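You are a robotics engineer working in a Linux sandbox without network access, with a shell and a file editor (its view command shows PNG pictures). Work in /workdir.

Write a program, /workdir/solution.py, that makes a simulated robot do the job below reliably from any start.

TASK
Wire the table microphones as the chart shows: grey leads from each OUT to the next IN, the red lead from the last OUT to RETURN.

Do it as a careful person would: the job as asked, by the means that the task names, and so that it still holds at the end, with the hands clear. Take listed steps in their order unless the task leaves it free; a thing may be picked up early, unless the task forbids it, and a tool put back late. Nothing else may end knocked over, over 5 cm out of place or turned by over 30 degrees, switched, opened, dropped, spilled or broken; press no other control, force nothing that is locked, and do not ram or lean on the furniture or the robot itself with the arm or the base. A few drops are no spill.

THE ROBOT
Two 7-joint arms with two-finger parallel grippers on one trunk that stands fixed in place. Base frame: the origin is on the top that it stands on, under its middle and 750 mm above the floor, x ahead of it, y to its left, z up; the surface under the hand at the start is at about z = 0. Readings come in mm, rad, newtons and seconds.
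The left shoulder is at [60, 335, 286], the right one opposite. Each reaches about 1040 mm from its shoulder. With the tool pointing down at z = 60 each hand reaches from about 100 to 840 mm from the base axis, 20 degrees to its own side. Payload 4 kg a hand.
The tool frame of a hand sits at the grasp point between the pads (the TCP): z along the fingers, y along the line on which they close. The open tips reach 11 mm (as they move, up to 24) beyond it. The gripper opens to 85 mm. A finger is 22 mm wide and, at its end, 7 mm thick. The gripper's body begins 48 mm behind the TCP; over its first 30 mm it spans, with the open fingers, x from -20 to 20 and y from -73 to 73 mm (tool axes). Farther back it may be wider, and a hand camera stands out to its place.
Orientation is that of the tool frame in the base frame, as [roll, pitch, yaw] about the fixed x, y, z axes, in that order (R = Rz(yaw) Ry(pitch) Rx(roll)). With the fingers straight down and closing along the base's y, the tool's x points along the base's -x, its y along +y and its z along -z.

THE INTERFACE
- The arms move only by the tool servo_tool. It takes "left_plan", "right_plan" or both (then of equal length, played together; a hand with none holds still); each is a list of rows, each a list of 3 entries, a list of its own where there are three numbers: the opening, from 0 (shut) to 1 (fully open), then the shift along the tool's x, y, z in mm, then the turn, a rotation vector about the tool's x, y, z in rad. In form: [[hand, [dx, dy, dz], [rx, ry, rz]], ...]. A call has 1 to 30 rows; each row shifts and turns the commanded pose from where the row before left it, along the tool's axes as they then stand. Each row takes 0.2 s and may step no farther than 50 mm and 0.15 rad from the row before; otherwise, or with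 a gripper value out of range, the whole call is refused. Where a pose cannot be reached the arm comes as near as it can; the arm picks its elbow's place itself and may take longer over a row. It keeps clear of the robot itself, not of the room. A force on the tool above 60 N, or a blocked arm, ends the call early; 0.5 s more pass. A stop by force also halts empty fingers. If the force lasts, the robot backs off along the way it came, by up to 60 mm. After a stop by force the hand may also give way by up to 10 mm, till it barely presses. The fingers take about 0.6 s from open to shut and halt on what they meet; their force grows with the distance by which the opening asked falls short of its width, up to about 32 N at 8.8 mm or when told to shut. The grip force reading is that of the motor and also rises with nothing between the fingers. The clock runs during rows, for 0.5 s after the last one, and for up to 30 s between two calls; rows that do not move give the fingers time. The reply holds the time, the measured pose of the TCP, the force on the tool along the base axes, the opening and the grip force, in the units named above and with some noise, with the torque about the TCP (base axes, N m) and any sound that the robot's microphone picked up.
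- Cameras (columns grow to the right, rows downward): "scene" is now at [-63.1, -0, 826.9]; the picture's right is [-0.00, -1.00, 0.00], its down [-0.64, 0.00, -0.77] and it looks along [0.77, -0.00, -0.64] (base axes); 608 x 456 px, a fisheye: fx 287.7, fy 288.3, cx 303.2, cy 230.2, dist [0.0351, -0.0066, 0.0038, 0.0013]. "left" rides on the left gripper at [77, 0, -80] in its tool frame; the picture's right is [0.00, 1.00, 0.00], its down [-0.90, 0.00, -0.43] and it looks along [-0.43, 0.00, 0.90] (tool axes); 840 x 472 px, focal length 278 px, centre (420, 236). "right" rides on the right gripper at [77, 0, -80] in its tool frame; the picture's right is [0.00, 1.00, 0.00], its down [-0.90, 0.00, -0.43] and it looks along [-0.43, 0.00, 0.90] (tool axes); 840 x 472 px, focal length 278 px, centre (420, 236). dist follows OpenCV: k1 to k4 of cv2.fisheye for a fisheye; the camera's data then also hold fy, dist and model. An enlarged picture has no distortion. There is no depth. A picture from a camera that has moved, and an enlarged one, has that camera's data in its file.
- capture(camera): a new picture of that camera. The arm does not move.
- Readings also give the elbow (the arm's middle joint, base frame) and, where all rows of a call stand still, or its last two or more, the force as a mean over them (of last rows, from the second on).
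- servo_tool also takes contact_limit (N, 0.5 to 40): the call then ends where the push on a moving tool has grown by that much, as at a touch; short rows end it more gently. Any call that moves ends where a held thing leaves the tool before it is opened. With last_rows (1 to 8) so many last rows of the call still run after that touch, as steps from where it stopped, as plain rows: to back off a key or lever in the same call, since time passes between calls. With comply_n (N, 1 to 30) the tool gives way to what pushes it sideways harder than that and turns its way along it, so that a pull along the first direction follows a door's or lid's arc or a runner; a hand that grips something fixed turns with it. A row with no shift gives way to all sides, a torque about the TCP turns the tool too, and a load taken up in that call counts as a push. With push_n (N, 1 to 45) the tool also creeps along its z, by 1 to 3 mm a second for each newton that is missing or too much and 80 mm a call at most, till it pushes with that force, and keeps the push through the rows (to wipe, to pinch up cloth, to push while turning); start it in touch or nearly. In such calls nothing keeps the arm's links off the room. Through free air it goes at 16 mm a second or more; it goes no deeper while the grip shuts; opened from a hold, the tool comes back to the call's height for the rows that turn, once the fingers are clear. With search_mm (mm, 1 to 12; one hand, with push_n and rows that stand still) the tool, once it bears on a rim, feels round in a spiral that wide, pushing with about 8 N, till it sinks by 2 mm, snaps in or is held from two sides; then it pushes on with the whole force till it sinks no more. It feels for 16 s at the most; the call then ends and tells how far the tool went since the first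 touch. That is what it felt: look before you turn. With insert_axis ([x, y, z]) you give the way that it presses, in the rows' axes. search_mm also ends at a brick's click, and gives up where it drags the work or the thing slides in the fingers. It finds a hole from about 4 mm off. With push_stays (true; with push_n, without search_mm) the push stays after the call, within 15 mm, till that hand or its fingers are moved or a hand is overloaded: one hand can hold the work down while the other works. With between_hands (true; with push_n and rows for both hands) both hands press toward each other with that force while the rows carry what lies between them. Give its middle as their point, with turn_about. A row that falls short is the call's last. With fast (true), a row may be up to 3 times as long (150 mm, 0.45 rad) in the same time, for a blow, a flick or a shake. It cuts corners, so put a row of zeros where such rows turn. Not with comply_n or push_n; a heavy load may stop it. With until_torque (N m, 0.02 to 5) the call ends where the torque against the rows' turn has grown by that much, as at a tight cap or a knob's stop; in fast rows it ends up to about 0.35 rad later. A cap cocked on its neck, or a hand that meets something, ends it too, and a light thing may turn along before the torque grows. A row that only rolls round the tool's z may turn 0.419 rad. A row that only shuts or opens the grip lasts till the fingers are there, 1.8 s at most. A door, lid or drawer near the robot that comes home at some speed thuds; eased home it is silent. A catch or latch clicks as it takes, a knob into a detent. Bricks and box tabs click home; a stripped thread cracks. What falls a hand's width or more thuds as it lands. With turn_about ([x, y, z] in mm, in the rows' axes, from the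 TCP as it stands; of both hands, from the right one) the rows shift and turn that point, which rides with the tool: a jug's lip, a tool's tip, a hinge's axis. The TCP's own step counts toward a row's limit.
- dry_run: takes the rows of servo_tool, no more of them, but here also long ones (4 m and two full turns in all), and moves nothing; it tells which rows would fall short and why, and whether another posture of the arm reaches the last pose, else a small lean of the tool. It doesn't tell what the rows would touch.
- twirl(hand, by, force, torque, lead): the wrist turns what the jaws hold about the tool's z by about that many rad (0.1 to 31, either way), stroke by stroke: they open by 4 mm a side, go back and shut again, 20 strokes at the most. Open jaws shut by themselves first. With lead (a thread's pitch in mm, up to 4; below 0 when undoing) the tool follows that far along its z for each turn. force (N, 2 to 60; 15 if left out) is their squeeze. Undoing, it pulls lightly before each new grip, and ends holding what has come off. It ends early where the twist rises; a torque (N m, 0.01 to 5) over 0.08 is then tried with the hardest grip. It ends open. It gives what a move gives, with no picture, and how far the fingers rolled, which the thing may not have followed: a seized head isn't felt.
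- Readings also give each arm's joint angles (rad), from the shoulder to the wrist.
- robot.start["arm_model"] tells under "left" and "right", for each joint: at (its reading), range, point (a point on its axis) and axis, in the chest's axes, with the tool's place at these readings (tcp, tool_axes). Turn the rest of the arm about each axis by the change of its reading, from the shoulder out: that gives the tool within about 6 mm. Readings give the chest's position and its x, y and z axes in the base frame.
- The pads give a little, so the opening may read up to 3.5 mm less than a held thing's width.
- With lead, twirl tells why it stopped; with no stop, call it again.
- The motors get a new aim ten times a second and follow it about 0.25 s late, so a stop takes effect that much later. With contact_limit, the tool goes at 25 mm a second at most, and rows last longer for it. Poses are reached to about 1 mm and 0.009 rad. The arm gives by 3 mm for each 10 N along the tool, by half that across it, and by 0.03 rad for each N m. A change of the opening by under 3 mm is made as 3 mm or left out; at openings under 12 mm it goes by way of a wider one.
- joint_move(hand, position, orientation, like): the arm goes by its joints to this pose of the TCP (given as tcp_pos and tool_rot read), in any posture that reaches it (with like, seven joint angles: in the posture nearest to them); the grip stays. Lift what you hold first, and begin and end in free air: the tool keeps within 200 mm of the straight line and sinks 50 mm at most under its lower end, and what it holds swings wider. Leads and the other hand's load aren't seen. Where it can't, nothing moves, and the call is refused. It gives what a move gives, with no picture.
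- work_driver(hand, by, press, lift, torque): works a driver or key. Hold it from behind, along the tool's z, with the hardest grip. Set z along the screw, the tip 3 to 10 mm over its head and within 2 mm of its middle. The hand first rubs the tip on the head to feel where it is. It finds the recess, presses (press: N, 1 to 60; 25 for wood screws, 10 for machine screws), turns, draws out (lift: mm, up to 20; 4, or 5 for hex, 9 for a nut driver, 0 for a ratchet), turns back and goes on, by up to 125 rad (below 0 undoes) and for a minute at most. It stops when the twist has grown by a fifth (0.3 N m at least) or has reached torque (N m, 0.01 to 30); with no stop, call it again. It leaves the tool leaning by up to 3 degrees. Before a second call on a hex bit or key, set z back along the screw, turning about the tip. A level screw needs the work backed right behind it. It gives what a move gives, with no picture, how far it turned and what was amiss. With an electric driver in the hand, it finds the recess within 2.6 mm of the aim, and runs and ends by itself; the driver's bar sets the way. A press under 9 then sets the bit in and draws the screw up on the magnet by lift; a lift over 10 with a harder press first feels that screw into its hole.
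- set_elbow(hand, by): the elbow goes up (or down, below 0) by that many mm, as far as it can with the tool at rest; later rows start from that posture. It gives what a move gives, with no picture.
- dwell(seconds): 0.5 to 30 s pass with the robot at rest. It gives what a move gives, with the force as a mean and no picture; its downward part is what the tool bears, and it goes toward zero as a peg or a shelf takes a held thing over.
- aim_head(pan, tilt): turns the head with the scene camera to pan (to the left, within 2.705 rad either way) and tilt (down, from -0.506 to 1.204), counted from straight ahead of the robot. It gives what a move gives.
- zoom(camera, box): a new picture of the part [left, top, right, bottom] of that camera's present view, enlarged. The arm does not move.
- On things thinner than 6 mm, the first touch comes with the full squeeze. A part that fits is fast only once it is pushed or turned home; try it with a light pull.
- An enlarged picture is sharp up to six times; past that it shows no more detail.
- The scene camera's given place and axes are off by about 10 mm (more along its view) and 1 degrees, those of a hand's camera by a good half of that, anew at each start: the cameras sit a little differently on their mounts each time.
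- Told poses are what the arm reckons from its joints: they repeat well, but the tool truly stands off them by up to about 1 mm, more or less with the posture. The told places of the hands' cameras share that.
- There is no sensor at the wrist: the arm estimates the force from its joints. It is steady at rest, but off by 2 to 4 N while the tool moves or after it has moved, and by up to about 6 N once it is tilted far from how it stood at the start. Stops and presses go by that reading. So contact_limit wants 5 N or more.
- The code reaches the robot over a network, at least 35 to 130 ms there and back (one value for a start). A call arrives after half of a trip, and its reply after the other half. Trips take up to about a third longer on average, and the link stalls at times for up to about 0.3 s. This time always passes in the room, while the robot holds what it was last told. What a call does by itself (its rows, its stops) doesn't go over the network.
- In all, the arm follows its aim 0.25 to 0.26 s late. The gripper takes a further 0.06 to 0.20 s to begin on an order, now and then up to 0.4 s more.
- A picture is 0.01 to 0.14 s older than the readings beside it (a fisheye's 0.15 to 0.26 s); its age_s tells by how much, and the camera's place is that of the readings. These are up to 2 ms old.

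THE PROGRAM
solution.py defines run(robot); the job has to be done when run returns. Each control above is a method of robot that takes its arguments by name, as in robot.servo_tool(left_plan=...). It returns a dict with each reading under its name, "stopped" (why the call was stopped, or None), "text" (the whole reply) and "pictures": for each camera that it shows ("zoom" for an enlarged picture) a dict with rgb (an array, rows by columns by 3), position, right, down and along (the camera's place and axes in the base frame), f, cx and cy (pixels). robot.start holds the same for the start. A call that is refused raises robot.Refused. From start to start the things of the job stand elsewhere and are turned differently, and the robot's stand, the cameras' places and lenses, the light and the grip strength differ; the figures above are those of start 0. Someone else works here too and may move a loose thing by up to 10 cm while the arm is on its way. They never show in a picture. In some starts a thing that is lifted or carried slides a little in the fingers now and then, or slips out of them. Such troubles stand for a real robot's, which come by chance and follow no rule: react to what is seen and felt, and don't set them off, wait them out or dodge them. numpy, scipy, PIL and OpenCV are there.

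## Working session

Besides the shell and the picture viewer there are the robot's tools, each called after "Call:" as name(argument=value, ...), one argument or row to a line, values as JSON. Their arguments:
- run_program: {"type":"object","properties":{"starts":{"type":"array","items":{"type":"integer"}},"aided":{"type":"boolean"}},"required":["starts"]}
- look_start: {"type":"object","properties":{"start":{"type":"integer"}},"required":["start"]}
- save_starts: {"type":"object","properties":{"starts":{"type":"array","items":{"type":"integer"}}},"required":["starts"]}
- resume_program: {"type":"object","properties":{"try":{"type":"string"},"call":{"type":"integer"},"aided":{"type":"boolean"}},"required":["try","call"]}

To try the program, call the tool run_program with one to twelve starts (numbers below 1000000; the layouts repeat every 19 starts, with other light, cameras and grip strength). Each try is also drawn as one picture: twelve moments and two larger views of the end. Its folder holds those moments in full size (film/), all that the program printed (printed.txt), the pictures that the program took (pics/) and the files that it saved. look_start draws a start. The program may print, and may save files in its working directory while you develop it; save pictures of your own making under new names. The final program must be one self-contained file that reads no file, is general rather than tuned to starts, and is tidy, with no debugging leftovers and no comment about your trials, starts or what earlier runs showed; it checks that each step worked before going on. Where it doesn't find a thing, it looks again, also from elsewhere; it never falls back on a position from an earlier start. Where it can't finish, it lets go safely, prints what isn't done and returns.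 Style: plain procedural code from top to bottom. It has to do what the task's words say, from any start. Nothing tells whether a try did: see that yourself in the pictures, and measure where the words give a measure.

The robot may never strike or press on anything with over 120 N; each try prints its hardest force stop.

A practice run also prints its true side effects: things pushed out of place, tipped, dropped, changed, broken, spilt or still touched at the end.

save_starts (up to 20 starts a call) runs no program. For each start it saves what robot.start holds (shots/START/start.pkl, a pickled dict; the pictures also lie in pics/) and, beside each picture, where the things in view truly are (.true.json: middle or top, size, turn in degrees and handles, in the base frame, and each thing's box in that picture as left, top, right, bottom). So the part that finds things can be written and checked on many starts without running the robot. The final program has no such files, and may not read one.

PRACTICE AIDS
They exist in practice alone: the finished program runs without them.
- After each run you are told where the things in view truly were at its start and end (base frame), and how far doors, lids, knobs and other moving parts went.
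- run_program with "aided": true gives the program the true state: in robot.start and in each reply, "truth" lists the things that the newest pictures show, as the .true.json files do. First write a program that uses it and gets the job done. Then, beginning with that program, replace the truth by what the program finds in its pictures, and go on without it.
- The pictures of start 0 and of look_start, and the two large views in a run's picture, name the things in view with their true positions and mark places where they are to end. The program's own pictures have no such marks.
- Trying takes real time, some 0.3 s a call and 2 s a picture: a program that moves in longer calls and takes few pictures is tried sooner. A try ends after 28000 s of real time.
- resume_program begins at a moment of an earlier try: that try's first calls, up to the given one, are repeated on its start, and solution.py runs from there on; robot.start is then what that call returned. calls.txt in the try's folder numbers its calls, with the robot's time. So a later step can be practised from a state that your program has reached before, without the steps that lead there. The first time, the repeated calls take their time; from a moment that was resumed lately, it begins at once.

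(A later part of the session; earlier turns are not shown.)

```bash
cd /workdir; cat src/20_row.py src/25_leads.py
```

```text
# ---------------------------------------------------------------- finding the boxes

def grid(pose, xs, ys, height):
    """Points of a level plane, with rows along the pose's heading and columns to its left."""
    return to_world(pose, corners(xs, ys, [height])).reshape(len(xs), len(ys), 3)


def log_colours(view):
    return np.log(blur(view['rgb'], 0.8) + 8.0)


def against_table(colours, table):
    """Brightness, blueness and greenness of log colours, each counted from the table's."""
    red, green, blue = np.moveaxis(colours - table, -1, 0)
    return (red + green + blue) / 3, blue - red, green - (red + blue) / 2


def label_likeness(name, light, blue, green):
    if name == 'MIC 1':
        return ramp(-blue, -0.05, 0.2) * ramp(green, 0.03, 0.1)
    if name == 'MIC 2':
        return ramp(green, 0.05, 0.18) * ramp(blue, 0.05, 0.2)
    if name == 'MIC 3':
        return ramp(blue, 0.42, 0.65) * ramp(green, -0.25, -0.17)
    return ramp(light, -0.25, 0.05) * ramp(blue, 0.1, 0.2) * ramp(-blue, -0.55, -0.4)


def peaks(score, radius, least):
    """Indices of the local maxima of a map, the highest first."""
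    tops = np.argwhere((score >= cv2.dilate(score, np.ones((2 * radius + 1,) * 2))) & (score > least))
    return [tuple(top) for top in tops[np.argsort(-score[tuple(tops.T)])]]


def find_row(view):
    """Rough poses of the boxes from the nearest row of three coloured labels; the chart's lie farther off."""
    points = grid((0, 0, 0), np.arange(-100, 950, 3), np.arange(-750, 750, 3), BOX_TOP)
    colours = sample(log_colours(view), project(view, points), np.nan)
    near = np.hypot(points[..., 0] - 400, points[..., 1]) < 300
    measures = np.nan_to_num(against_table(colours, np.nanmedian(colours[near], 0)))
    labels = [[points[top][:2] for top in peaks(blur(label_likeness(name, *measures), 11), 25, 0.12)[:6]]
              for name in BOXES[1:]]
    rows = []
    for first, second, third in itertools.product(*labels):
        gaps = np.linalg.norm([second - first, third - second], axis=1)
        if 110 < gaps.min() and gaps.max() < 290 and gaps.sum() > 280 and (second - first) @ (third - second) > 0:
            rows.append([first + 0.54 * (first - third), first, second, third])
    if not rows:
        return None
    row = min(rows, key=lambda places: np.linalg.norm(places[1:], axis=1).sum())
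    heading = bearing(row[3] - row[1]) + np.pi / 2
    return {name: np.r_[place - direction(heading)[:2] * LABEL_DEPTH / 2, heading] for name, place in zip(BOXES, row)}


def match(layers, pattern, angles, cell):
    """For each cell of the maps, the pattern's best score over the angles, and that angle.

    The pattern lists patches: layer, weight, from and to along the heading, from and to on both sides.
    """
    reach = np.ceil(max(np.hypot(max(-patch[2], patch[3]), patch[5]) for patch in pattern) / cell)
    offsets = np.arange(-reach, reach + 1) * cell
    best, best_angle = np.full((2, *layers[0].shape), -np.inf, np.float32)
    for angle in angles:
        along, aside, _ = np.moveaxis(grid((0, 0, -angle), offsets, offsets, 0), -1, 0)
        kernels = np.zeros((len(layers), *along.shape), np.float32)
        for layer, weight, back, front, inner, outer in pattern:
            inside = np.min([along - back, front - along, np.abs(aside) - inner, outer - np.abs(aside)], 0)
            patch = ramp(inside, -cell / 2, cell / 2)
            kernels[layer] += weight * patch / patch.sum()
        score = sum(cv2.filter2D(np.float32(layer), -1, kernel) for layer, kernel in zip(layers, kernels))
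        best_angle[score > best] = angle
        best = np.maximum(best, score)
    return best, best_angle


def table_colour(view, pose):
    """The log colour of the table, from the part before the pose that the view shows."""
    pixels = project(view, grid(pose, np.arange(-250, -10, 4), np.arange(-200, 200, 4), 0))
    return np.nanmedian(sample(log_colours(view), pixels, np.nan).reshape(-1, 3), 0)


def find_box(view, name, guess):
    """A box's pose from its label, with the dark front before it and the dark top behind, or None."""
    points = grid(guess, np.arange(-200, 240, 2), np.arange(-250, 250, 2), BOX_TOP)
    colours = sample(log_colours(view), project(view, points), np.nan)
    measures = against_table(colours, table_colour(view, guess))
    label, dark = np.nan_to_num([label_likeness(name, *measures), ramp(-measures[0], 0.2, 0.7)])
    side = BOX_WIDTH[name] / 2
    pattern = [(0, 0.4, 0, 8, -1, side), (0, 0.4, LABEL_DEPTH - 8, LABEL_DEPTH, -1, side),
               (0, 0.3, 0, LABEL_DEPTH, side - 10, side), (0, -0.3, 0, LABEL_DEPTH, side + 1, side + 10),
               (0, -0.3, -10, -2, -1, side), (0, -0.3, LABEL_DEPTH + 1, LABEL_DEPTH + 9, -1, side),
               (1, 0.2, -12, -3, -1, side), (1, 0.1, LABEL_DEPTH + 2, LABEL_DEPTH + 12, -1, side)]
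    score, angle = match([label, dark], pattern, np.arange(-0.6, 0.61, 0.04), 2.0)
    score -= np.linalg.norm(points[..., :2] - guess[:2], axis=-1) / 1000
    top = np.unravel_index(np.argmax(score), score.shape)
    return np.r_[points[top][:2], guess[2] + angle[top]] if score[top] > 0.6 else None


def socket_edges(side):
    """The outlines of a socket's light frame and of its dark hole, in the box's axes."""
    middle, edges = np.array([0.0, side, SOCKET_HEIGHT]), []
    for (wide, high), outward in ((SOCKET_FRAME, -1), (SOCKET_HOLE, 1)):
        for sign in (1, -1):
            edges += [edge(middle + [0, 1.5 - wide, sign * high], middle + [0, wide - 1.5, sign * high],
                           [0, 0, sign * outward], 10),
                      edge(middle + [0, sign * wide, 1.5 - high], middle + [0, sign * wide, high - 1.5],
                           [0, sign * outward, 0], 10)]
    return np.concatenate(edges)


def fit_box(view, name, guess):
    """A box's exact pose from its two sockets, or None."""
    def locate(pose, points):
        return project(view, to_world(pose, points))

    light = np.log(blur(view['rgb'].mean(2), 0.8) + 20.0)
    edges = np.concatenate([socket_edges(SOCKET_SIDE[name]), socket_edges(-SOCKET_SIDE[name])])
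    scale = view['f'] / np.linalg.norm(view['at'] - to_world(guess, [0, 0, SOCKET_HEIGHT]))
    poses = guess + corners(np.arange(-9, 9.1, 1.5), np.arange(-9, 9.1, 1.5), np.arange(-0.08, 0.09, 0.04))
    contrast = edge_contrast(light, np.stack([locate(pose, edges[::2]) for pose in poses]), 1.5 * scale)
    best = poses[np.argmax(np.clip(contrast, -0.3, 0.6).sum(1))]
    pose, good = fit_edges(light, edges, locate, best, [5, 5, 0.08], (max(2.0, 1.5 * scale), 2.0), 0.12)
    shares = [part.mean() for part in np.split(good, 2)]
    return pose if max(shares) > 0.6 and min(shares) > 0.08 else None


# ---------------------------------------------------------------- finding the leads

def lead_likeness(light, blue, green):
    """How much each pixel looks like a grey lead and like the red one."""
    return ramp(blue, 0.07, 0.22) * ramp(light, -0.95, -0.6), ramp(-green, 0.15, 0.4) * ramp(-blue, 0.2, 0.6)


def disc(diameter):
    return cv2.getStructuringElement(cv2.MORPH_ELLIPSE, (diameter, diameter))


def map_table(view, boxes, corner, depth, width):
    """What lies on a part of the table, seen from above at 1 mm a cell. The part begins at the corner's pose."""
    colours = log_colours(view)
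    for name, pose in boxes.items():
        side = BOX_WIDTH[name] / 2 + 2
        outline = project(view, to_world(pose, corners([-2, BOX_DEPTH[name]], [-side, side], [0, BOX_TOP])))
        cv2.fillConvexPoly(colours, cv2.convexHull(np.int32(np.clip(outline, -9999, 9999))), (np.nan,) * 3)
    points = grid(corner, np.arange(depth), np.arange(width), LYING_HEIGHT)
    colours = sample(colours, project(view, points), np.nan)
    seen = np.isfinite(colours[..., 0])
    measures = np.nan_to_num(against_table(colours, np.median(colours[seen], 0) if seen.any() else 0.0))
    grey, red = np.float32(lead_likeness(*measures))
    taken = ~seen | (np.abs(measures[1]) > 0.14) | (measures[0] < -1.0) | (measures[0] > 0.6)
    seam = (cv2.dilate(grey, disc(5)) > 0.5) & (cv2.dilate(red, disc(5)) > 0.5)
    bulky, wide = [cv2.morphologyEx(np.uint8(taken | seam), cv2.MORPH_OPEN, disc(size)) for size in (11, 33)]
    tint = blur(np.abs(measures[1]), 1.0)
    crest = ramp(tint / np.maximum(cv2.dilate(tint, disc(5)), 0.01), 0.6, 0.92)
    return {'corner': corner, 'points': points, 'grey': grey * (1 - wide), 'red': red, 'crest': np.float32(crest),
            'taken': np.float32(taken & seen), 'bulky': np.float32(bulky)}


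def on_map(table, layer, points, outside=0.0):
    return sample(table[layer], to_own(table['corner'], points)[..., 1::-1], outside)


def crossing(table, colour, width):
    """Where a lead of the other colour may hide one of this colour."""
    return cv2.dilate(table['red' if colour == 'grey' else 'grey'], disc(width))


def find_plugs(table, colour, angles):
    """Poses of the plugs that lie on the map, the clearest first: a body, its shoulders, a boot and a cable."""
    pattern = [(0, 0.5, -12, 12, -1, 6), (0, 0.5, -14, -4, 3, 7), (0, 0.2, -28, -15, -1, 2.5),
               (0, -0.4, -27, -19, 6, 11), (0, -0.2, 31, 39, -1, 5), (1, -0.4, -12, 22, 13, 18)]
    layer = np.minimum(table[colour] + (0.75 if colour == 'grey' else 0.4) * crossing(table, colour, 5), 1.0)
    score, angle = match([layer, table['taken']], pattern, angles, 1.0)
    score *= (blur(table[colour], 5.0) > 0.22) & (blur(table['bulky'], 4.0) > 0.7)
    body, plugs = corners(np.arange(-12, 9), np.arange(-5, 6), [0]), []
    for top in peaks(score, 14, 0.75):
        plug = np.r_[table['points'][top][:2], table['corner'][2] + angle[top]]
        if on_map(table, colour, to_world(plug, body)).mean() > OWN_COLOUR[colour]:
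            plugs += [each for each in (plug, plug + [0, 0, np.pi]) if has_cable(table, colour, each)][:1]
    return plugs


def has_cable(table, colour, plug):
    steps = follow_cable(table, colour, boot_of(plug), 48)
    run = cable_run(steps, len(steps)) * [1, 1, 0]
    return (steps[-1][1][0] < 18 and on_map(table, colour, run).mean() > 0.35
            and on_map(table, 'bulky', run, 1.0).mean() < 0.7)


def boot_of(plug):
    """Where the cable leaves a plug, and its heading there."""
    return np.r_[to_world(plug, [BOOT_END, 0, 0])[:2], plug[2] + np.pi]


def follow_cable(table, colour, boot, length):
    """The likeliest runs of the cable that leaves a boot (x, y, heading).

    Gives for each step the runs' ends, their costs and the ends of the step before that they come from.
    """
    table = {**table, 'cable': np.maximum(table[colour] * table['crest'], 0.65 * crossing(table, colour, 3))}
    ends = boot + corners([-2, 0, 2], [-2, 0, 2], np.arange(-0.6, 0.61, 0.2))
    costs, steps = np.zeros(len(ends)), []
    bends = np.array([-0.3, -0.15, -0.05, 0.0, 0.05, 0.15, 0.3])
    for _ in range(int(length / CABLE_STEP)):
        parents = np.repeat(np.arange(len(ends)), len(bends))
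        bend = np.tile(bends, len(ends))
        heading = ends[parents, 2] + bend
        ends = np.c_[ends[parents, :2] + CABLE_STEP * np.c_[np.cos(heading), np.sin(heading)], heading]
        costs = costs[parents] + CABLE_STEP * (1 - on_map(table, 'cable', ends * [1, 1, 0])) + 5 * bend ** 2
        ranked = np.argsort(costs)
        cells = np.round(ends[ranked] / [1.5, 1.5, 0.15]) @ [1e7, 1e3, 1]
        kept = ranked[np.sort(np.unique(cells, return_index=True)[1])[:2500]]
        ends, costs = ends[kept], costs[kept]
        steps.append((ends, costs, parents[kept]))
    return steps


def cable_run(steps, count, index=0):
    """The poses along one of the runs of so many steps."""
    run = []
    for ends, _, parents in reversed(steps[:count]):
        run.insert(0, ends[index])
        index = parents[index]
    return np.array(run)


def cable_of(table, colour, plug, length):
    steps = follow_cable(table, colour, boot_of(plug), length)
    return cable_run(steps, len(steps))


def link_cost(steps, plug):
    """How unlikely it is that a followed grey cable ends at this plug, after its known length."""
    boot = boot_of(plug)[:2]
    return min((costs + np.maximum(np.linalg.norm(ends[:, :2] - boot, axis=1) - 4, 0)
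                + 10 * np.maximum(np.abs(wrap(ends[:, 2] - plug[2])) - 0.5, 0)).min()
               + 0.5 * max(abs((number + 1) * CABLE_STEP - GREY_CABLE) - 10, 0)
               for number, (ends, costs, _) in enumerate(steps))


def is_covered(table, colour, plug):
    """Whether the red cable lies on a grey plug, or a grey one, which may hang in the air, near a red plug."""
    if colour == 'grey':
        return on_map(table, 'red', to_world(plug, corners(np.arange(-11, 22), np.arange(-4, 5), [0]))).mean() > 0.08
    return on_map(table, 'grey', to_world(plug, corners(np.arange(-16, 8), np.arange(-20, 21), [0]))).mean() > 0.03


def beside(table, layer, pose, inner, outer):
    """The share of a layer under the fingers' place on either side of a pose, whichever is larger."""
    return max(on_map(table, layer, to_world(pose, corners(np.arange(-18, 8), side * np.arange(inner, outer), [0])),
                      1.0).mean() for side in (1, -1))


def is_seated(view, colour, seat):
    """Whether the picture shows a plug at its seat in a socket; None where the seat is out of view."""
    points = to_world(seat, np.r_[corners(np.arange(-10, 9), [-4, 0, 4], [SOCKET_HEIGHT + 5]),
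                                  corners(np.arange(-23, -14), [-1, 0, 1], [SOCKET_HEIGHT + 2])])
    colours = sample(log_colours(view), project(view, points), np.nan)
    if np.isnan(colours).any():
        return None
    grey, red = lead_likeness(*against_table(colours, table_colour(view, seat)))
    return (grey if colour == 'grey' else red).mean() > 0.6
```

```bash
cd /workdir; cat src/30_move.py; cat dev/hook.py; cat build.sh; cat dev/hooked.txt
```

```text
# ---------------------------------------------------------------- moving the arms

def other(hand):
    return HANDS[1 - HANDS.index(hand)]


def order(rig, control, **arguments):
    rig['reply'] = getattr(rig['robot'], control)(**arguments)
    return rig['reply']


def reading(rig, hand, name):
    return np.array(rig['reply'][hand + '_' + name], float)


def stance_of(rig, hand):
    axes = Rotation.from_euler('xyz', reading(rig, hand, 'tool_rot')).as_matrix()
    heading, roll, pitch = Rotation.from_matrix(axes * [-1.0, 1.0, -1.0]).as_euler('ZXY')
    return np.r_[reading(rig, hand, 'tcp_pos'), heading, -pitch, roll]


def between(stances, step, turn):
    """The stances with as many between them as keep each step this small."""
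    steps = [stances[0]]
    for start, end in zip(stances, stances[1:]):
        count = max(np.linalg.norm((end - start)[:3]) / step, np.abs(end - start)[3:].sum() / turn, 1)
        steps += list(np.linspace(start, end, int(np.ceil(count)) + 1)[1:])
    return steps


def rows_for(stances, opening):
    rows = []
    for start, end in zip(stances, stances[1:]):
        back = tool_axes(start).T
        rows.append([opening, (back @ (end - start)[:3]).tolist(),
                     Rotation.from_matrix(back @ tool_axes(end)).as_rotvec().tolist()])
    return rows


def chained(start, stances):
    """The start and the stances after it, each turned to by the short way."""
    stances = np.array([start, *stances])
    stances[:, 3] = np.unwrap(stances[:, 3])
    return stances


def follow(rig, hand, way, step=45.0, rest=0, **options):
    """Go along a way that begins where the hand is, then rest for some rows; tells whether nothing stopped it."""
    steps = between(way, step, min(0.14, step / 150))
    rows = rows_for(steps + steps[-1:] * rest, rig['opening'][hand])
    for first in range(0, len(rows), 30):
        if order(rig, 'servo_tool', **{hand + '_plan': rows[first:first + 30]}, **options)['stopped']:
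            return False
    return True


def move(rig, hand, stances, **options):
    return follow(rig, hand, chained(stance_of(rig, hand), stances), **options)


def set_fingers(rig, hand, opening):
    rig['opening'][hand] = opening
    order(rig, 'servo_tool', **{hand + '_plan': [[opening, [0, 0, 0], [0, 0, 0]]] * 2})


def settle(rig, hand, stance):
    """Work off what is left of the way to a stance."""
    for _ in range(4):
        now, goal = chained(stance_of(rig, hand), [stance])
        if np.linalg.norm((goal - now)[:3]) < 0.6:
            break
        move(rig, hand, [now + 0.6 * (goal - now)], rest=1)


def shoulder_of(rig, hand):
    start = rig['robot'].start
    return np.array(start['chest position']) + start['arm_model'][hand]['point'][1]


def arm_span(rig, hand, stance):
    """The way from the shoulder to the wrist."""
    return stance[:3] - WRIST * tool_axes(stance)[:, 2] - shoulder_of(rig, hand)


def in_span(rig, hand, stances):
    return all(245 < np.linalg.norm(arm_span(rig, hand, stance)) < 728 for stance in stances)


def cramp(rig, hand, stance):
    """By how much the wrist is too near: for the arm to fold, or for the elbow not to swing back into the room."""
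    span = arm_span(rig, hand, stance)
    return max(245 - np.linalg.norm(span), FOREARM - np.linalg.norm(span - UP * UPPER_ARM), 0.0)


def arm_bearing(rig, hand, stance):
    return bearing(arm_span(rig, hand, stance))


def wrist_bend(rig, hand, stance):
    """The angle between the forearm and the hand, with the elbow up. A nearly straight wrist moves wildly."""
    span = arm_span(rig, hand, stance)
    length = np.linalg.norm(span)
    droop = np.arccos(np.clip((length ** 2 + FOREARM ** 2 - UPPER_ARM ** 2) / (2 * length * FOREARM), -1, 1))
    slope = np.arcsin(span[2] / length) - droop
    return np.arccos((direction(bearing(span)) * np.cos(slope) + UP * np.sin(slope)) @ tool_axes(stance)[:, 2])


def winding_at(rig, hand, stance):
    """The hand's heading counted from the arm's. The wrist has its stops at none and at a full turn."""
    return (stance[3] - arm_bearing(rig, hand, stance)) % (2 * np.pi)


def windings(rig, hand, stances):
    """How far the wrist may be wound for these stances, the better choice first."""
    turns = np.unwrap([winding_at(rig, hand, stance) for stance in stances])
    middle, spread = (turns.max() + turns.min()) / 2 % (2 * np.pi), np.ptp(turns) / 2
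    return [each for each in (middle, middle - 2 * np.pi * np.sign(middle - np.pi))
            if abs(each - np.pi) + spread < np.pi + 0.6]


def wound(rig, hand):
    return np.pi - SIDE[hand] * reading(rig, hand, 'joint angles')[6]


def parking(rig, hand):
    """The hand's place aloft, with the wrist wound much as it is."""
    stance = np.array([430.0, SIDE[hand] * 260.0, 440.0, 0.0, 0.0, 0.0])
    stance[3] = arm_bearing(rig, hand, stance) + np.clip(wound(rig, hand), 1.0, 2 * np.pi - 1.0)
    return stance


def box_balls(rig, solid=True):
    """Balls (x, y, z, radius) that fill what stands on the boxes and, if solid, the boxes and their plugs."""
    balls = []
    for name, pose in rig['boxes'].items():
        side, depth = BOX_WIDTH[name] / 2, BOX_DEPTH[name]
        block = corners(np.linspace(0, depth, 11), np.linspace(-side, side, 13), np.linspace(10, BOX_TOP, 4))
        plugs = corners(np.arange(-40, 0, 6), [socket_side(each) for each in rig['seated'] if each[0] == name],
                        [SOCKET_HEIGHT]).reshape(-1, 3)
        rising = KNOB if name == 'CONTROL' else np.linspace(GOOSENECK[:-1], GOOSENECK[1:], 9).reshape(-1, 4)
        for points, radius in ((rising[:, :3], rising[:, 3]), (block, 0.0), (plugs, 5.0))[:3 if solid else 1]:
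            balls.append(np.c_[to_world(pose, points), np.full(len(points), radius)])
    return np.concatenate(balls)


def hand_balls(stance):
    balls = []
    for block in HAND_SHAPE:
        points = block[:3] + corners(*[np.linspace(-half, half, int(np.ceil(half / 6)) + 1) for half in block[3:6]])
        balls.append(np.c_[stance[:3] + points @ tool_axes(stance).T, np.full(len(points), block[6])])
    return np.concatenate(balls)


def clearance(balls, stances):
    """The least distance between the balls and a hand at these stances, up to 50 mm."""
    least = 50.0
    for stance in stances:
        own = (balls[:, :3] - stance[:3]) @ tool_axes(stance)
        near = (np.abs(own[:, :2]).max(1) < 190) & (own[:, 2] < 100)
        outside = np.maximum(np.abs(own[near, None] - HAND_SHAPE[:, :3]) - HAND_SHAPE[:, 3:6], 0.0)
        least = np.min(np.linalg.norm(outside, axis=-1) - HAND_SHAPE[:, 6] - balls[near, 3:], initial=least)
    return least


def ways_to(rig, hand, goal, winding, neighbour):
    """Ways from where the hand is to the goal, clear of the boxes and of the other hand; the shortest first."""
    start, goal = stance_of(rig, hand), goal.copy()
    aim = start[3] + arm_bearing(rig, hand, goal) - arm_bearing(rig, hand, start) + winding - wound(rig, hand)
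    goal[3] = aim + wrap(goal[3] - aim)
    ways = [[start, goal]]
    for end, shift in itertools.product((start, goal), corners(SIDESTEPS, SIDESTEPS, (20, 110, 230))):
        via = shifted(end, shift)
        via[3] += arm_bearing(rig, hand, via) - arm_bearing(rig, hand, end)
        if via[0] > 150 and via[2] < 470 and abs(via[1]) < max(abs(end[1]), 280) and in_span(rig, hand, [via]):
            ways.append([start, via, goal])
    balls = np.r_[box_balls(rig), hand_balls(neighbour)]
    ends = [(end, clearance(balls, [end])) for end in (start, goal)]
    tightest = max(cramp(rig, hand, start), cramp(rig, hand, goal)) + 5

    def is_free(stance):
        needed = min(33.0, *(room + 0.1 * np.linalg.norm((stance - end)[:3]) for end, room in ends)) - 3.0
        return cramp(rig, hand, stance) < tightest and clearance(balls, [stance]) > needed

    ways.sort(key=lambda way: np.linalg.norm(np.diff(way, axis=0)[:, :3], axis=1).sum())
    return (way for way in ways if all(is_free(stance) for stance in between(way, 20.0, 0.2)))


def reachable(rig, *legs):
    """Whether the arms can go these ways (hand, stances from where it is), one after the other."""
    plans = {hand: [] for hand, _ in legs}
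    for hand, way in legs:
        rows = rows_for(between(way, 700.0, 1.7), 0.3 if hand == legs[-1][0] else 0.0)
        for each, plan in plans.items():
            plan += rows if each == hand else [[0.0, [0, 0, 0], [0, 0, 0]]] * len(rows)
    try:
        return 'every row is in reach' in rig['robot'].dry_run(**{hand + '_plan': plans[hand] for hand in plans})
    except rig['robot'].Refused:
        return False


def route(rig, hand, work, before=None):
    """A way to the first of these stances from which the hand gets through them all, or None.

    The other hand stands still, or goes the way given as before.
    """
    legs = [(other(hand), before)] if before else []
    neighbour = before[-1] if before else stance_of(rig, other(hand))
    for winding in windings(rig, hand, work) if in_span(rig, hand, work) else ():
        for way in itertools.islice(ways_to(rig, hand, work[0], winding, neighbour), 3):
            if reachable(rig, *legs, (hand, [*way[:-1], *chained(way[-1], work[1:])])):
                return way
    return None


def travel(rig, hand, way, opening, rest=0):
    rig['opening'][hand] = opening
    if way is None or not follow(rig, hand, way, rest=rest):
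        raise Miss(f'the {hand} hand did not get through')


def park(rig, hand):
    """Take a hand to its place aloft, and the other before it if that is in the way."""
    if np.linalg.norm((parking(rig, hand) - stance_of(rig, hand))[:3]) > 20:
        way = route(rig, hand, [parking(rig, hand)])
        if way is None:
            travel(rig, other(hand), route(rig, other(hand), [parking(rig, other(hand))]), 0.3)
            way = route(rig, hand, [parking(rig, hand)])
        travel(rig, hand, way, rig['opening'][hand])


def unflip(rig, hand):
    """Give an arm its usual posture if its first joint is turned round, where it has little play."""
    joints = reading(rig, hand, 'joint angles')
    if abs(joints[0]) > 2.0:
        park(rig, hand)
        order(rig, 'joint_move', hand=hand, position=reading(rig, hand, 'tcp_pos').tolist(),
              orientation=reading(rig, hand, 'tool_rot').tolist(),
              like=[0.0, 0.2, 0.0, 1.4, 0.0, 1.5, reading(rig, hand, 'joint angles')[6]])


def look(rig, hand, target, span):
    """An enlarged picture that spans so many mm at the target, with the camera's place."""
    stance = stance_of(rig, hand)
    at, axes = rig['mount'][hand]
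    view = {'at': stance[:3] + tool_axes(stance) @ at, 'axes': axes @ tool_axes(stance).T}
    whole = rig['robot'].start['pictures'][hand]
    size = np.array(whole['rgb'].shape[1::-1], float)
    middle = project({**view, 'f': whole['f'], 'centre': size / 2}, target)
    part = size * np.clip(whole['f'] * span / ((target - view['at']) @ view['axes'][2]) / size[0], 1 / 6, 1)
    corner = np.clip(middle - part / 2, 0, size - part)
    picture = rig['robot'].zoom(camera=hand, box=[*corner, *(corner + part)])['pictures']['zoom']
    return {**view, 'f': picture['f'], 'centre': np.array([picture['cx'], picture['cy']]) - 0.5,
            'rgb': picture['rgb'], 'stance': stance}


# ---- dev hooks
import pickle as _pk, time as _tm, traceback as _tb
_LOG = open('log.txt', 'w')
_VIEWS = []
_DEPTH = [0]
def _f(x):
    if isinstance(x, np.ndarray):
        return '[' + ' '.join('%.4g' % round(v, 2) for v in x.ravel()[:6]) + (' ..' if x.size > 6 else '') + ']'
    if isinstance(x, dict): return '{}'
    if isinstance(x, (list, tuple)): return '(' + ','.join(_f(v) for v in x[:4]) + (',..%d' % len(x) if len(x) > 4 else '') + ')'
    if isinstance(x, float): return '%.3g' % x
    return str(x)
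def _log(*a):
    _LOG.write('  ' * _DEPTH[0] + ' '.join(_f(v) for v in a) + '\n'); _LOG.flush()
def _wrap(name):
    fn = globals()[name]
    def inner(*a, **k):
        _log('>', name, *[v for v in a if not isinstance(v, dict)])
        _DEPTH[0] += 1
        try:
            r = fn(*a, **k)
        except Miss as e:
            _DEPTH[0] -= 1; _log('<', name, 'MISS', str(e)); raise
        _DEPTH[0] -= 1
        if r is not None or name.startswith(('plan', 'fi')): _log('<', name, r)
        return r
    globals()[name] = inner
for _n in _HOOKED.split():
    _wrap(_n)
_look = look
def look(rig, hand, target, span):
    v = _look(rig, hand, target, span)
    import sys
    tag = sys._getframe(1).f_code.co_name
    _VIEWS.append(dict({k: x for k, x in v.items() if k != 'rgb'}, tag=tag, call=_N[0], hand=hand, target=target, boxes=dict(rig['boxes']), seated=set(rig['seated']), order=rig['order'], held=rig.get('lay down'), width=float(reading(rig, hand, 'grip_width')), mount=rig['mount'][hand]))
    _log('look', len(_VIEWS) - 1, tag, 'call', _N[0])
    _pk.dump(_VIEWS, open('views.pkl', 'wb'))
    return v
_ph = push_home
def inhand(rig, hand, socket):
    look(rig, hand, to_world(seat_of(rig, socket, FRONT_GAP), [5, 0, SOCKET_HEIGHT]), 100)
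def push_home(rig, hand, socket, *a):
    inhand(rig, hand, socket)
    return _ph(rig, hand, socket, *a)
_N = [0]
class _Spy:
    def __init__(s, r):
        s.r = r; s.start = dict(r.start); s.Refused = r.Refused
        if 'scene' not in s.start.get('pictures', {}):
            s.start['pictures'] = {c: r.capture(camera=c)['pictures'][c] for c in ('scene', 'left', 'right')}
            _N[0] += 3
            s.start.setdefault('arm_model', {h: {'point': [0, [60, 335 * SIDE[h], 0]]} for h in HANDS})
            s.start['chest position'] = [0, 0, 285.6]
    def __getattr__(s, n):
        def f(**k):
            _N[0] += 1
            try:
                r = getattr(s.r, n)(**k)
            except s.r.Refused as e:
                _log('#%d' % _N[0], n, 'REFUSED', str(e)[:200]); raise
            if n == 'dry_run':
                _log('#%d' % _N[0], 'dry', len(list(k.values())[0]), r['text'][:200].replace('\n', ' | '))
            elif n not in ('zoom', 'capture', 'aim_head'):
                for h in HANDS:
                    if h + '_plan' in k or k.get('hand') == h:
                        g = lambda q: np.array(r[h + '_' + q], float)
                        _log('#%d' % _N[0], h[0].upper(), len(k.get(h + '_plan', [])), *[f'{a}={b}' for a, b in k.items() if 'plan' not in a], g('tcp_pos'), 'F', g('contact_force').round(), 'w', g('grip_width'), 'el', g('elbow').round(), 'q', g('joint angles')[[0, 6]], (r['stopped'] or '').replace('the force on the tool changed by as much as was asked','LIMIT').split(';')[0][:150], r.get('heard') or '', *[l[:200] for l in r['text'].split('\n') if not l.startswith(('left_', 'right_', 'left joints', 'right joints', 'time', 'chest', 'head', 'stopped', 'heard'))])
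            return r
        return f
_RIGS = {}
_serve = serve
def serve(rig, *a):
    import copy
    _RIGS[_N[0]] = copy.deepcopy({k: v for k, v in rig.items() if k not in ('robot', 'reply')})
    _pk.dump(_RIGS, open('rigs.pkl', 'wb'))
    _log('STATE at call', _N[0])
    return _serve(rig, *a)
if 'RESUME' in globals():
    _N[0] = RESUME[0]
    def locate_row(rig):
        rig.update(RESUME[1]); return rig['boxes']
_run = run
def run(robot):
    t = _tm.time()
    _run(_Spy(robot))
    print('real', round(_tm.time() - t), 'cpu', round(_tm.process_time()))
#!/bin/bash
# build.sh [final]
cd /workdir
cat src/*.py > solution.py
if [ "$1" != final ]; then
  echo "_HOOKED = '$(cat dev/hooked.txt)'" >> solution.py
  [ -n "$1" ] && cat "$1" >> solution.py
  cat dev/hook.py >> solution.py
fi
python -m py_compile solution.py && wc -l solution.py
serve choose_order choose_plug plan_insertion plan_fetching plan_shift plan_clearing plan_pull hold_down route measure_box pick_plug push_home shift_plug pull_cable make_room clear_away is_covered find_plugs fit_box is_seated
```

```bash
cd /workdir; cat dev/ih_data.py; echo ------; cat dev/ih_fit.py; echo ------; cat dev/ih_view.py; echo -----; cat dev/pushes.py; ls runs | tail -30
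```

```text
exec(open('/workdir/dev/common.py').read())
import re
D=[]
for run in sorted(glob.glob('/workdir/runs/02[3-9]_*')+glob.glob('/workdir/runs/03*')):
    if not glob.glob(run+'/views.pkl') or '024_' in run: continue
    V=views(run); L=open(run+'/log.txt').read().split('\n')
    for i,v in enumerate(V):
        if v['tag'] not in ('inhand','plug_in') or not v['held']: continue
        k=next(n for n,l in enumerate(L) if re.search(r'look %d \w+ call'%i,l))
        a=next(l for l in L[k:] if '> push_home' in l); ok='True' in next(l for l in L[k:] if '< push_home' in l)
        down=v['held'][1][1]; lean=down[4]; height=(down[:3]+tool_axes(down)@[0,0,23])[2]-11*abs(np.sin(lean))
        st=stance_with([0,0,23],[4*lean-7,0,height+11*abs(np.sin(lean))],0,lean); at,axes=v['mount']
        D.append(dict(name=run[-2:].strip('t')+':'+str(i),path=v['path'],lean=lean,height=height,ok=ok,red=('RETURN' in a or 'MIC 3,OUT' in a),
             at=st[:3]+tool_axes(st)@at,axes=axes@tool_axes(st).T,f=v['f'],centre=v['centre']))
pickle.dump(D,open('/workdir/dev/ih.pkl','wb')); print(len(D),sum(d['ok'] for d in D))
------
exec(open('/workdir/dev/common.py').read())
D=pickle.load(open('/workdir/dev/ih.pkl','rb'))
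import time
def side_view(shift, pitch, outline):
    """Where points (ahead, up) of a plug's side outline are when it lies on the table with this shift and pitch."""
    turn = np.exp(1j * pitch)[:, None]
    lowest = (np.array([13 - 6.5j, -13 - 6.5j, 25 - 4j, -24 - 2.5j]) * turn).imag.min(1)
    return outline * turn + (shift - 1j * lowest)[:, None]
E3=np.array([float(a) for a in sys.argv[1].split(',')])
def fit_grip(view):
    shift, pitch, _ = corners(np.arange(-13, 5, 0.15), np.arange(-0.5, 0.3, 0.015), [0]).T
    marks = side_view(shift, pitch, np.array([25 + 4j, E3[0] + E3[1]*1j, E3[2] + E3[3]*1j]))
    colours = log_colours(view)
    steps = []
    for mark, across in zip(marks.T, (np.arange(-4.5, 4.6), np.arange(-4.5, 4.6), np.array([-6, -5.5, -5, 5, 5.5, 6]))):
        pixels = project(view, np.stack(np.broadcast_arrays(mark.real[:, None], across, mark.imag[:, None]), -1))
        steps.append(np.mean(sample(colours, pixels - [0, 2]) - sample(colours, pixels + [0, 2]), 1))
    tip, front, rear = steps[0].mean(1), np.linalg.norm(steps[1], axis=1), np.linalg.norm(steps[2], axis=1)
    score = np.tanh(tip / 0.12) + np.tanh(front / 0.4) + 0.5 * np.tanh(rear / 0.2)
    k = np.argmax(score)
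    return shift[k], pitch[k], score[k], tip[k], front[k], rear[k], marks[k]
R=[]
for v in D:
    rgb(v); r=fit_grip(v); v['fit']=r; R.append(r[:6]); del v['rgb']
R=np.array(R); ok=np.array([v['ok'] for v in D])
print('ok  median',np.median(R[ok],0),'\n p10',np.percentile(R[ok],10,0),'\n p90',np.percentile(R[ok],90,0))
sel=[v for v in D if not v['ok'] or abs(v['fit'][1]-np.median(R[ok,1]))>0.1 or v['fit'][2]<1.2]
print(len(sel))
ims=[]
for v in sel[:40]:
    im=np.uint8(255*(rgb(v)/255.)**0.6)
    for m,c in zip(v['fit'][6],((255,0,255),(0,255,0),(0,255,255))):
        for s in (1,-1):
            p=project(v,[[m.real,s*6,m.imag],[m.real,s*11,m.imag]]); cv2.line(im,tuple(np.int32(p[0])),tuple(np.int32(p[1])),c,2)
    im=im[:420,320:520].copy(); col=(255,255,0) if v['ok'] else (255,60,60)
    cv2.putText(im,v['name'],(3,390),0,0.7,col,2); cv2.putText(im,'%.1f %.2f %.1f'%v['fit'][:3],(3,414),0,0.7,col,2); ims.append(im)
tile('/tmp/v.png',ims,10,170)
------
exec(open('/workdir/dev/common.py').read())
D=pickle.load(open('/workdir/dev/ih.pkl','rb'))
sel=D[::9][:24]
ims=[]
for v in sel:
    im=np.uint8(255*(rgb(v)/255.)**0.6)
    for (x,z,w),c in (((25,4,6),(255,0,255)),((13,6.5,7),(0,255,0)),((-13,6.5,7),(255,255,0)),((-13,-6.5,7),(0,255,255)),((-24,0,3),(255,255,255))):
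        for s in (1,-1):
            p=project(v,[[x,s*w,z+6.5],[x,s*(w+4),z+6.5]]); cv2.line(im,tuple(np.int32(p[0])),tuple(np.int32(p[1])),c,1)
    im=im[:400,310:530].copy(); cv2.putText(im,'%s %.2f %.1f'%(v['name'],v['lean'],v['height']),(3,392),0,0.6,(255,255,0) if v['ok'] else (255,0,0),2); ims.append(im)
tile('/tmp/v.png',ims,8)
-----
import sys,re
# list the pushes of runs: view index, socket, lean, height, width, calls
for run in sys.argv[2:]:
    L=open(f'/workdir/runs/{run}/log.txt').read().split('\n'); view=None
    for i,l in enumerate(L):
        if 'inhand call' in l: view=l.split()[1]
        if '> push_home' in l:
            j=next(k for k in range(i,len(L)) if '< push_home' in L[k]); ok='True' in L[j]
            if sys.argv[1]=='bad' and ok: continue
            rows=[x for x in L[i+1:j] if ' #' in x]
            pos=lambda x:[float(v) for v in re.search(r'\[([^\]]*)\]',x).group(1).split()]
            k=next(n for n,x in enumerate(rows) if 'contact_limit' in x); p0=pos(rows[k-1])
            txt=[]
            for x in rows[k:]:
                p=pos(x); m=re.search(r'in row (\d+)',x)
                txt.append('d%.1f z%.1f w%s r%s%s'%(((p[0]-p0[0])**2+(p[1]-p0[1])**2)**.5,p[2]-p0[2],re.search(r'w \[([^\]]*)',x).group(1),m.group(1) if m else '-',' snap' if 'sna' in x else ''))
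            print(run[-2:]+':'+str(view),*l.split()[2:],'w',re.search(r'w \[([^\]]*)',rows[k-1]).group(1),'|',' | '.join(txt))
020_start0
020_start15
021_start0
022_start10
022_start11
022_start15
022_start16
022_start2
022_start6
023_start10
023_start13
023_start15
023_start16
023_start17
023_start2
024_start10
025_start12
025_start18
025_start24
025_start26
025_start32
025_start35
026_start20
026_start22
026_start23
026_start26
026_start27
026_start28
026_start33
026_start35
```

```bash
cd /workdir; python dev/ih_view.py; cat dev/common.py
```

```text
import json,glob,pickle,cv2,numpy as np,sys
np.set_printoptions(precision=2,suppress=True,linewidth=200)
for f in sorted(glob.glob('/workdir/src/*.py')): exec(compile(open(f).read(),f,'exec'))
def load(p):
    d=json.load(open(p[:-4]+'.json'))
    return dict(at=np.array(d['position']),axes=np.array([d['right'],d['down'],d['along']]),f=d['f'],centre=np.array([d['cx'],d['cy']])-.5,rgb=cv2.imread(p)[:,:,::-1].copy())
def truth(s):
    seen={}
    for c in ['scene','left','right']:
        for t in json.load(open(f'/workdir/shots/{s%19}/pics/000_{c}.true.json'))['things']:
            seen[(t['name'],tuple(t['centre']))]=t
    boxes={};plugs=[]
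    for t in seen.values():
        if 'yaw' not in t: continue
        h=np.radians(t['yaw']+90)
        for n,k in zip(BOXES,('contr','yellow','green','blue')):
            if t['name'].startswith(k): boxes[n]=np.r_[(np.array(t['centre'])-(65 if k=='contr' else 82.5)*direction(h))[:2],wrap(h)]
        if 'plug' in t['name']: plugs.append((t['name'].split()[0],np.r_[t['centre'][:2],wrap(h)]))
    return boxes,plugs
def tile(name,ims,c,w=None):
    if w: ims=[cv2.resize(i,(w,int(i.shape[0]*w/i.shape[1])),interpolation=cv2.INTER_AREA) for i in ims]
    H=max(i.shape[0] for i in ims);W=max(i.shape[1] for i in ims)
    ims=[np.pad(i if i.ndim==3 else np.dstack([i]*3),((0,H-i.shape[0]),(0,W-i.shape[1]),(0,0))) for i in ims]
    while len(ims)%c: ims.append(np.zeros_like(ims[0]))
    cv2.imwrite(name,np.vstack([np.hstack(ims[i:i+c]) for i in range(0,len(ims),c)])[:,:,::-1])
def views(run_dir):
    V=pickle.load(open(run_dir+'/views.pkl','rb'))
    P=sorted(glob.glob(run_dir+'/pics/*_zoom.png'),key=lambda p:int(p.split('/')[-1].split('_')[0]))
    J=[json.load(open(p[:-4]+'.json')) for p in P]
    k=0
    for v in V:
        while not(abs(J[k]['f']-v['f'])<0.6 and abs(J[k]['cx']-.5-v['centre'][0])<0.6 and abs(J[k]['cy']-.5-v['centre'][1])<0.6): k+=1
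        v['path']=P[k]; k+=1
    return V
def rgb(v):
    v['rgb']=cv2.imread(v['path'])[:,:,::-1].copy(); return v['rgb']
```

View /tmp/v.png

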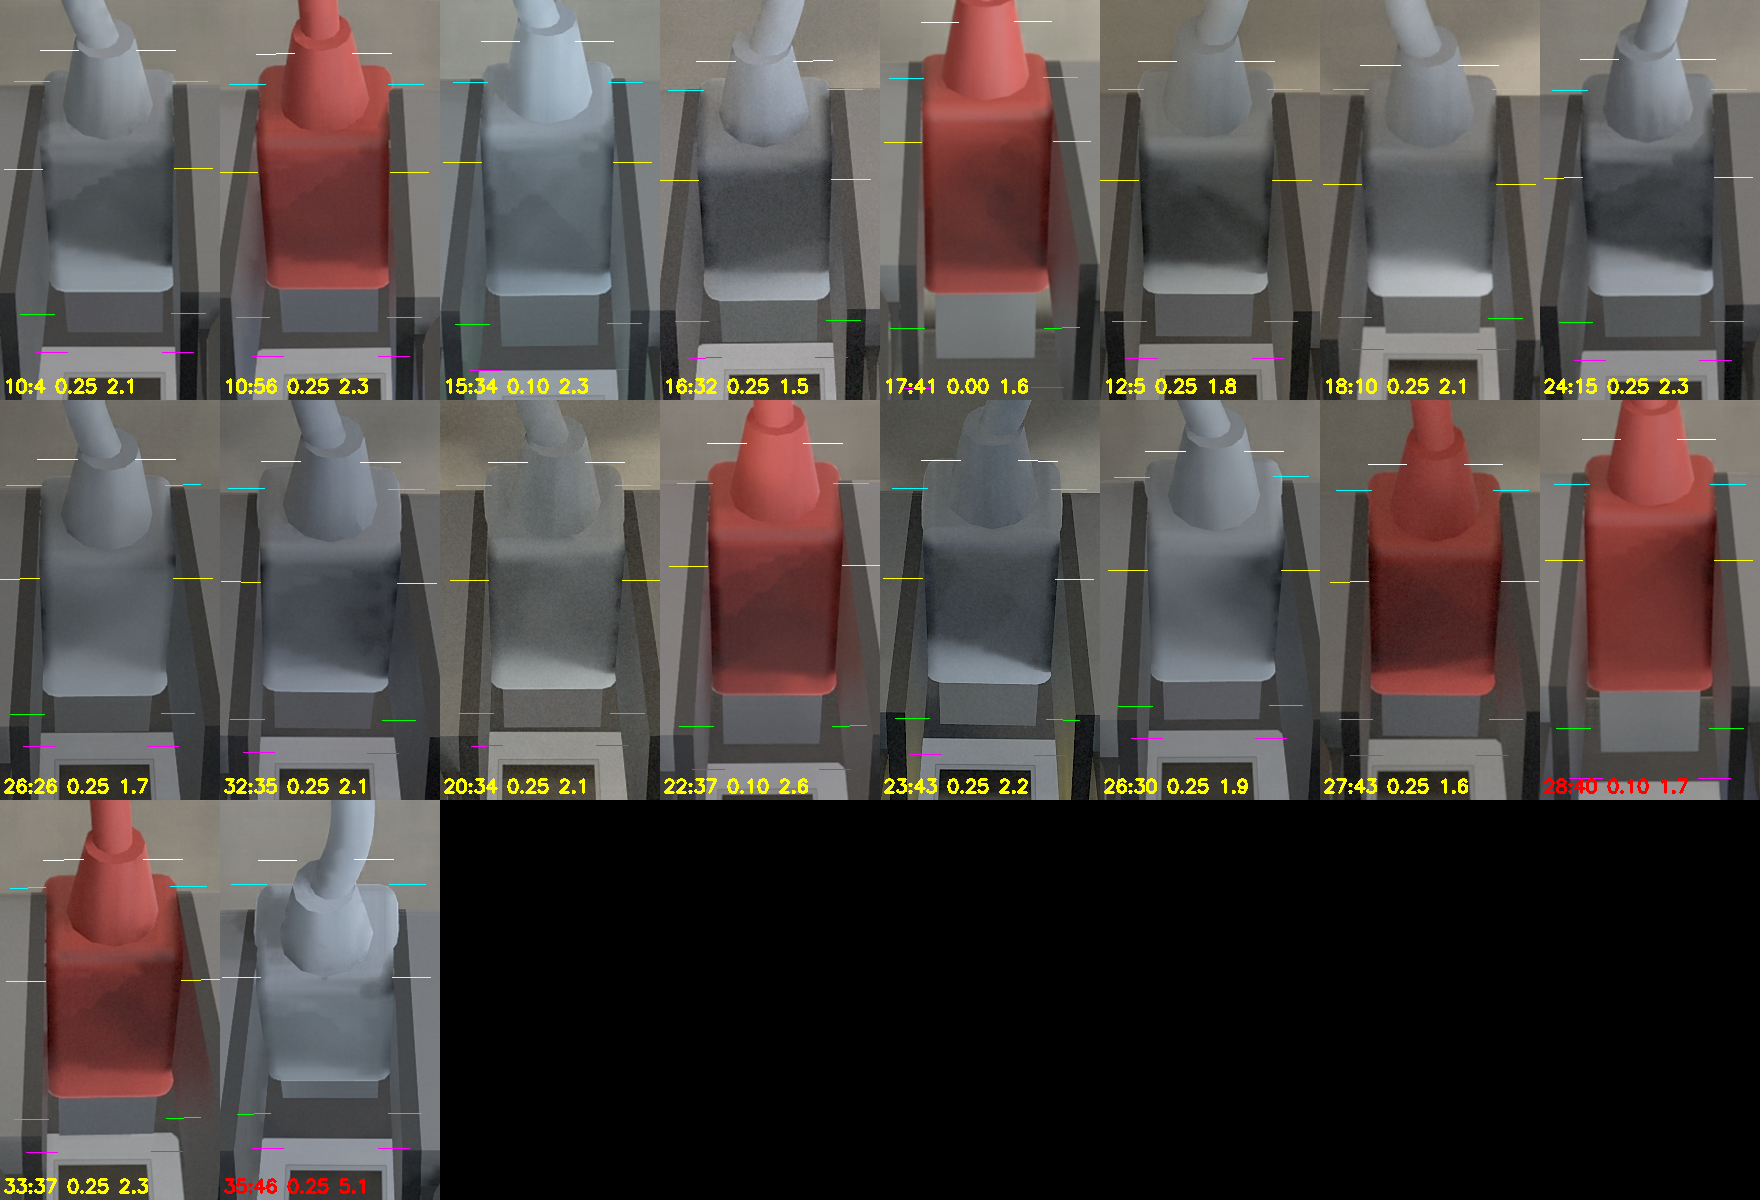

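```bash
cd /workdir; grep -n "STATE\|> serve\|MISS" runs/026_start35/log.txt | head -40; cat dev/mkresume.py; cat dev/ed.py; awk '/> serve \(MIC 2,IN\)/{c++} c==1' runs/026_start35/log.txt | grep -v "dry\|route" | cut -c1-170 | head -60
```

```text
25:STATE at call 11
26:> serve (CONTROL,OUT) 1 0
91:STATE at call 37
92:> serve (MIC 1,IN) 1 0
162:STATE at call 66
163:> serve (MIC 1,OUT) 1 0
231:STATE at call 93
232:> serve (MIC 2,IN) 1 0
283:STATE at call 109
284:> serve (MIC 2,IN) 2 0
344:STATE at call 129
345:> serve (MIC 2,IN) 3 0
406:STATE at call 147
407:> serve (MIC 2,IN) 4 0
470:< serve MISS the plug did not snap in
478:STATE at call 175
479:> serve (MIC 2,IN) 5 1
546:< serve MISS the plug did not snap in
554:STATE at call 205
555:> serve (MIC 2,IN) 6 2
614:< serve MISS the plug did not snap in
622:STATE at call 235
623:> serve (MIC 2,IN) 7 3
692:< serve MISS the plug did not snap in
700:STATE at call 268
701:> serve (MIC 2,IN) 8 4
773:< serve MISS the plug did not snap in
781:STATE at call 301
782:> serve (MIC 2,IN) 9 5
845:< serve MISS the plug did not snap in
853:STATE at call 331
854:> serve (MIC 2,IN) 10 6
927:< serve MISS the plug did not snap in
935:STATE at call 365
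936:> serve (MIC 2,IN) 11 7
1016:< serve MISS the plug did not snap in
1024:STATE at call 405
1025:> serve (MIC 2,IN) 12 8
1088:< serve MISS the plug did not snap in
1096:STATE at call 439
import sys,pickle,numpy as np
R=pickle.load(open(sys.argv[1]+'/rigs.pkl','rb')); n=int(sys.argv[2])
open('/workdir/dev/resume.py','w').write('import pickle\nRESUME = (%d, pickle.loads(%r))\n'%(n,pickle.dumps(R[n],2)))
def edit(p,pairs):
    p='/workdir/src/'+p; s=open(p).read()
    for a,b in pairs:
        assert s.count(a)==1,(s.count(a),a)
        s=s.replace(a,b)
    open(p,'w').write(s)
def swap(p,start,end,new):
    p='/workdir/src/'+p; s=open(p).read(); a=s.index(start); b=s.index(end,a); open(p,'w').write(s[:a]+new+s[b:])
> serve (MIC 2,IN) 1 0
  #95 R 9 [430 -259.2 438.7] F [0 -1 0] w [0] el [122 -312 702] q [0.37 -0.27]  
  #97 L 8 [385 103.8 332.9] F [-0 -2 0] w [85.1] el [110 296 702] q [0.7 -2.06]  
  look 16 survey call 98
  > is_seated grey [620.1 -34.62 -1.51]
  < is_seated True
  > is_seated grey [450.2 -32.56 -1.72]
  < is_seated True
  > is_seated grey [515.6 -42.06 -1.72]
  < is_seated True
  > fit_box MIC 2 [304 -50.38 -1.57]
  < fit_box [303.5 -54.15 -1.57]
  > find_plugs grey [-3.14 -2.97 -2.79 -2.62 -2.44 -2.27 ..]
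  < find_plugs ([249 -11.79 -1.86],[337.4 -16.81 -1.86],[392.5 -16.7 -1.17])
  > find_plugs red [-3.14 -2.97 -2.79 -2.62 -2.44 -2.27 ..]
  < find_plugs ([187.5 154 -1.86])
  > choose_plug (MIC 2,IN) ([249 -11.79 -1.86],[337.4 -16.81 -1.86],[392.5 -16.7 -1.17])
  < choose_plug ([392.5 -16.7 -1.17],[383.8 10.11 1.98 382.6 12.87 1.98 ..],False)
  > is_covered grey [392.5 -16.7 -1.17]
  < is_covered False
  > plan_clearing (MIC 2,IN) [337.4 -16.81 -1.86]
    > plan_shift [337.4 -16.81 -1.86] [287.4 3.17 -1.86] 1.8 48 (0)
    < plan_shift {}
  < plan_clearing {}
  > shift_plug grey [337.4 -16.81 -1.86]
    #100 L 7 [339.2 -8.9 85] F [-1 0 2] w [25.6] el [213 161 639] q [0.86 -1.93]  
    > pick_plug grey [337.4 -16.81 -1.86]
      #101 L 4 [340.7 -8.3 87] F [-1 -0 -0] w [25.6] el [213 162 640] q [0.86 -1.92]  
      look 17 pick_plug call 102
      > find_plugs grey [-0.4 -0.36 -0.32 -0.28 -0.24 -0.2 ..]
      < find_plugs ([336.2 -17.48 -1.9],[388.1 -18.49 -1.46])
      > is_covered grey [336.2 -17.48 -1.9]
      < is_covered False
      #103 L 2 [339.1 -9.1 43.5] F [-0 -1 1] w [25.6] el [236 143 619] q [0.84 -1.86]  
      #104 L 5 contact_limit=8 [339.1 -9 25.1] F [0 -0 1] w [25.6] el [245 133 608] q [0.84 -1.85]  
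      #105 L 2 [339.1 -8.6 26.1] F [0 0 0] w [14.8] el [245 133 609] q [0.84 -1.85]  
    < pick_plug ([336.2 -17.48 -1.9],2.12)
    #106 L 13 [289.8 11.3 37.5] F [1 0 0] w [14.8] el [216 145 630] q [0.89 -1.9]  
    #107 L 3 contact_limit=6 [289.9 11.2 26] F [-1 0 2] w [14.8] el [221 137 623] q [0.9 -1.9]  
> clear_away
  #108 L 2 [289.9 11.2 26] F [-0 0 1] w [26.8] el [221 137 623] q [0.9 -1.9]  
  #109 L 4 [292.4 21.4 80.2] F [-0 -1 1] w [26.8] el [190 176 655] q [0.89 -1.93]  
STATE at call 109
```

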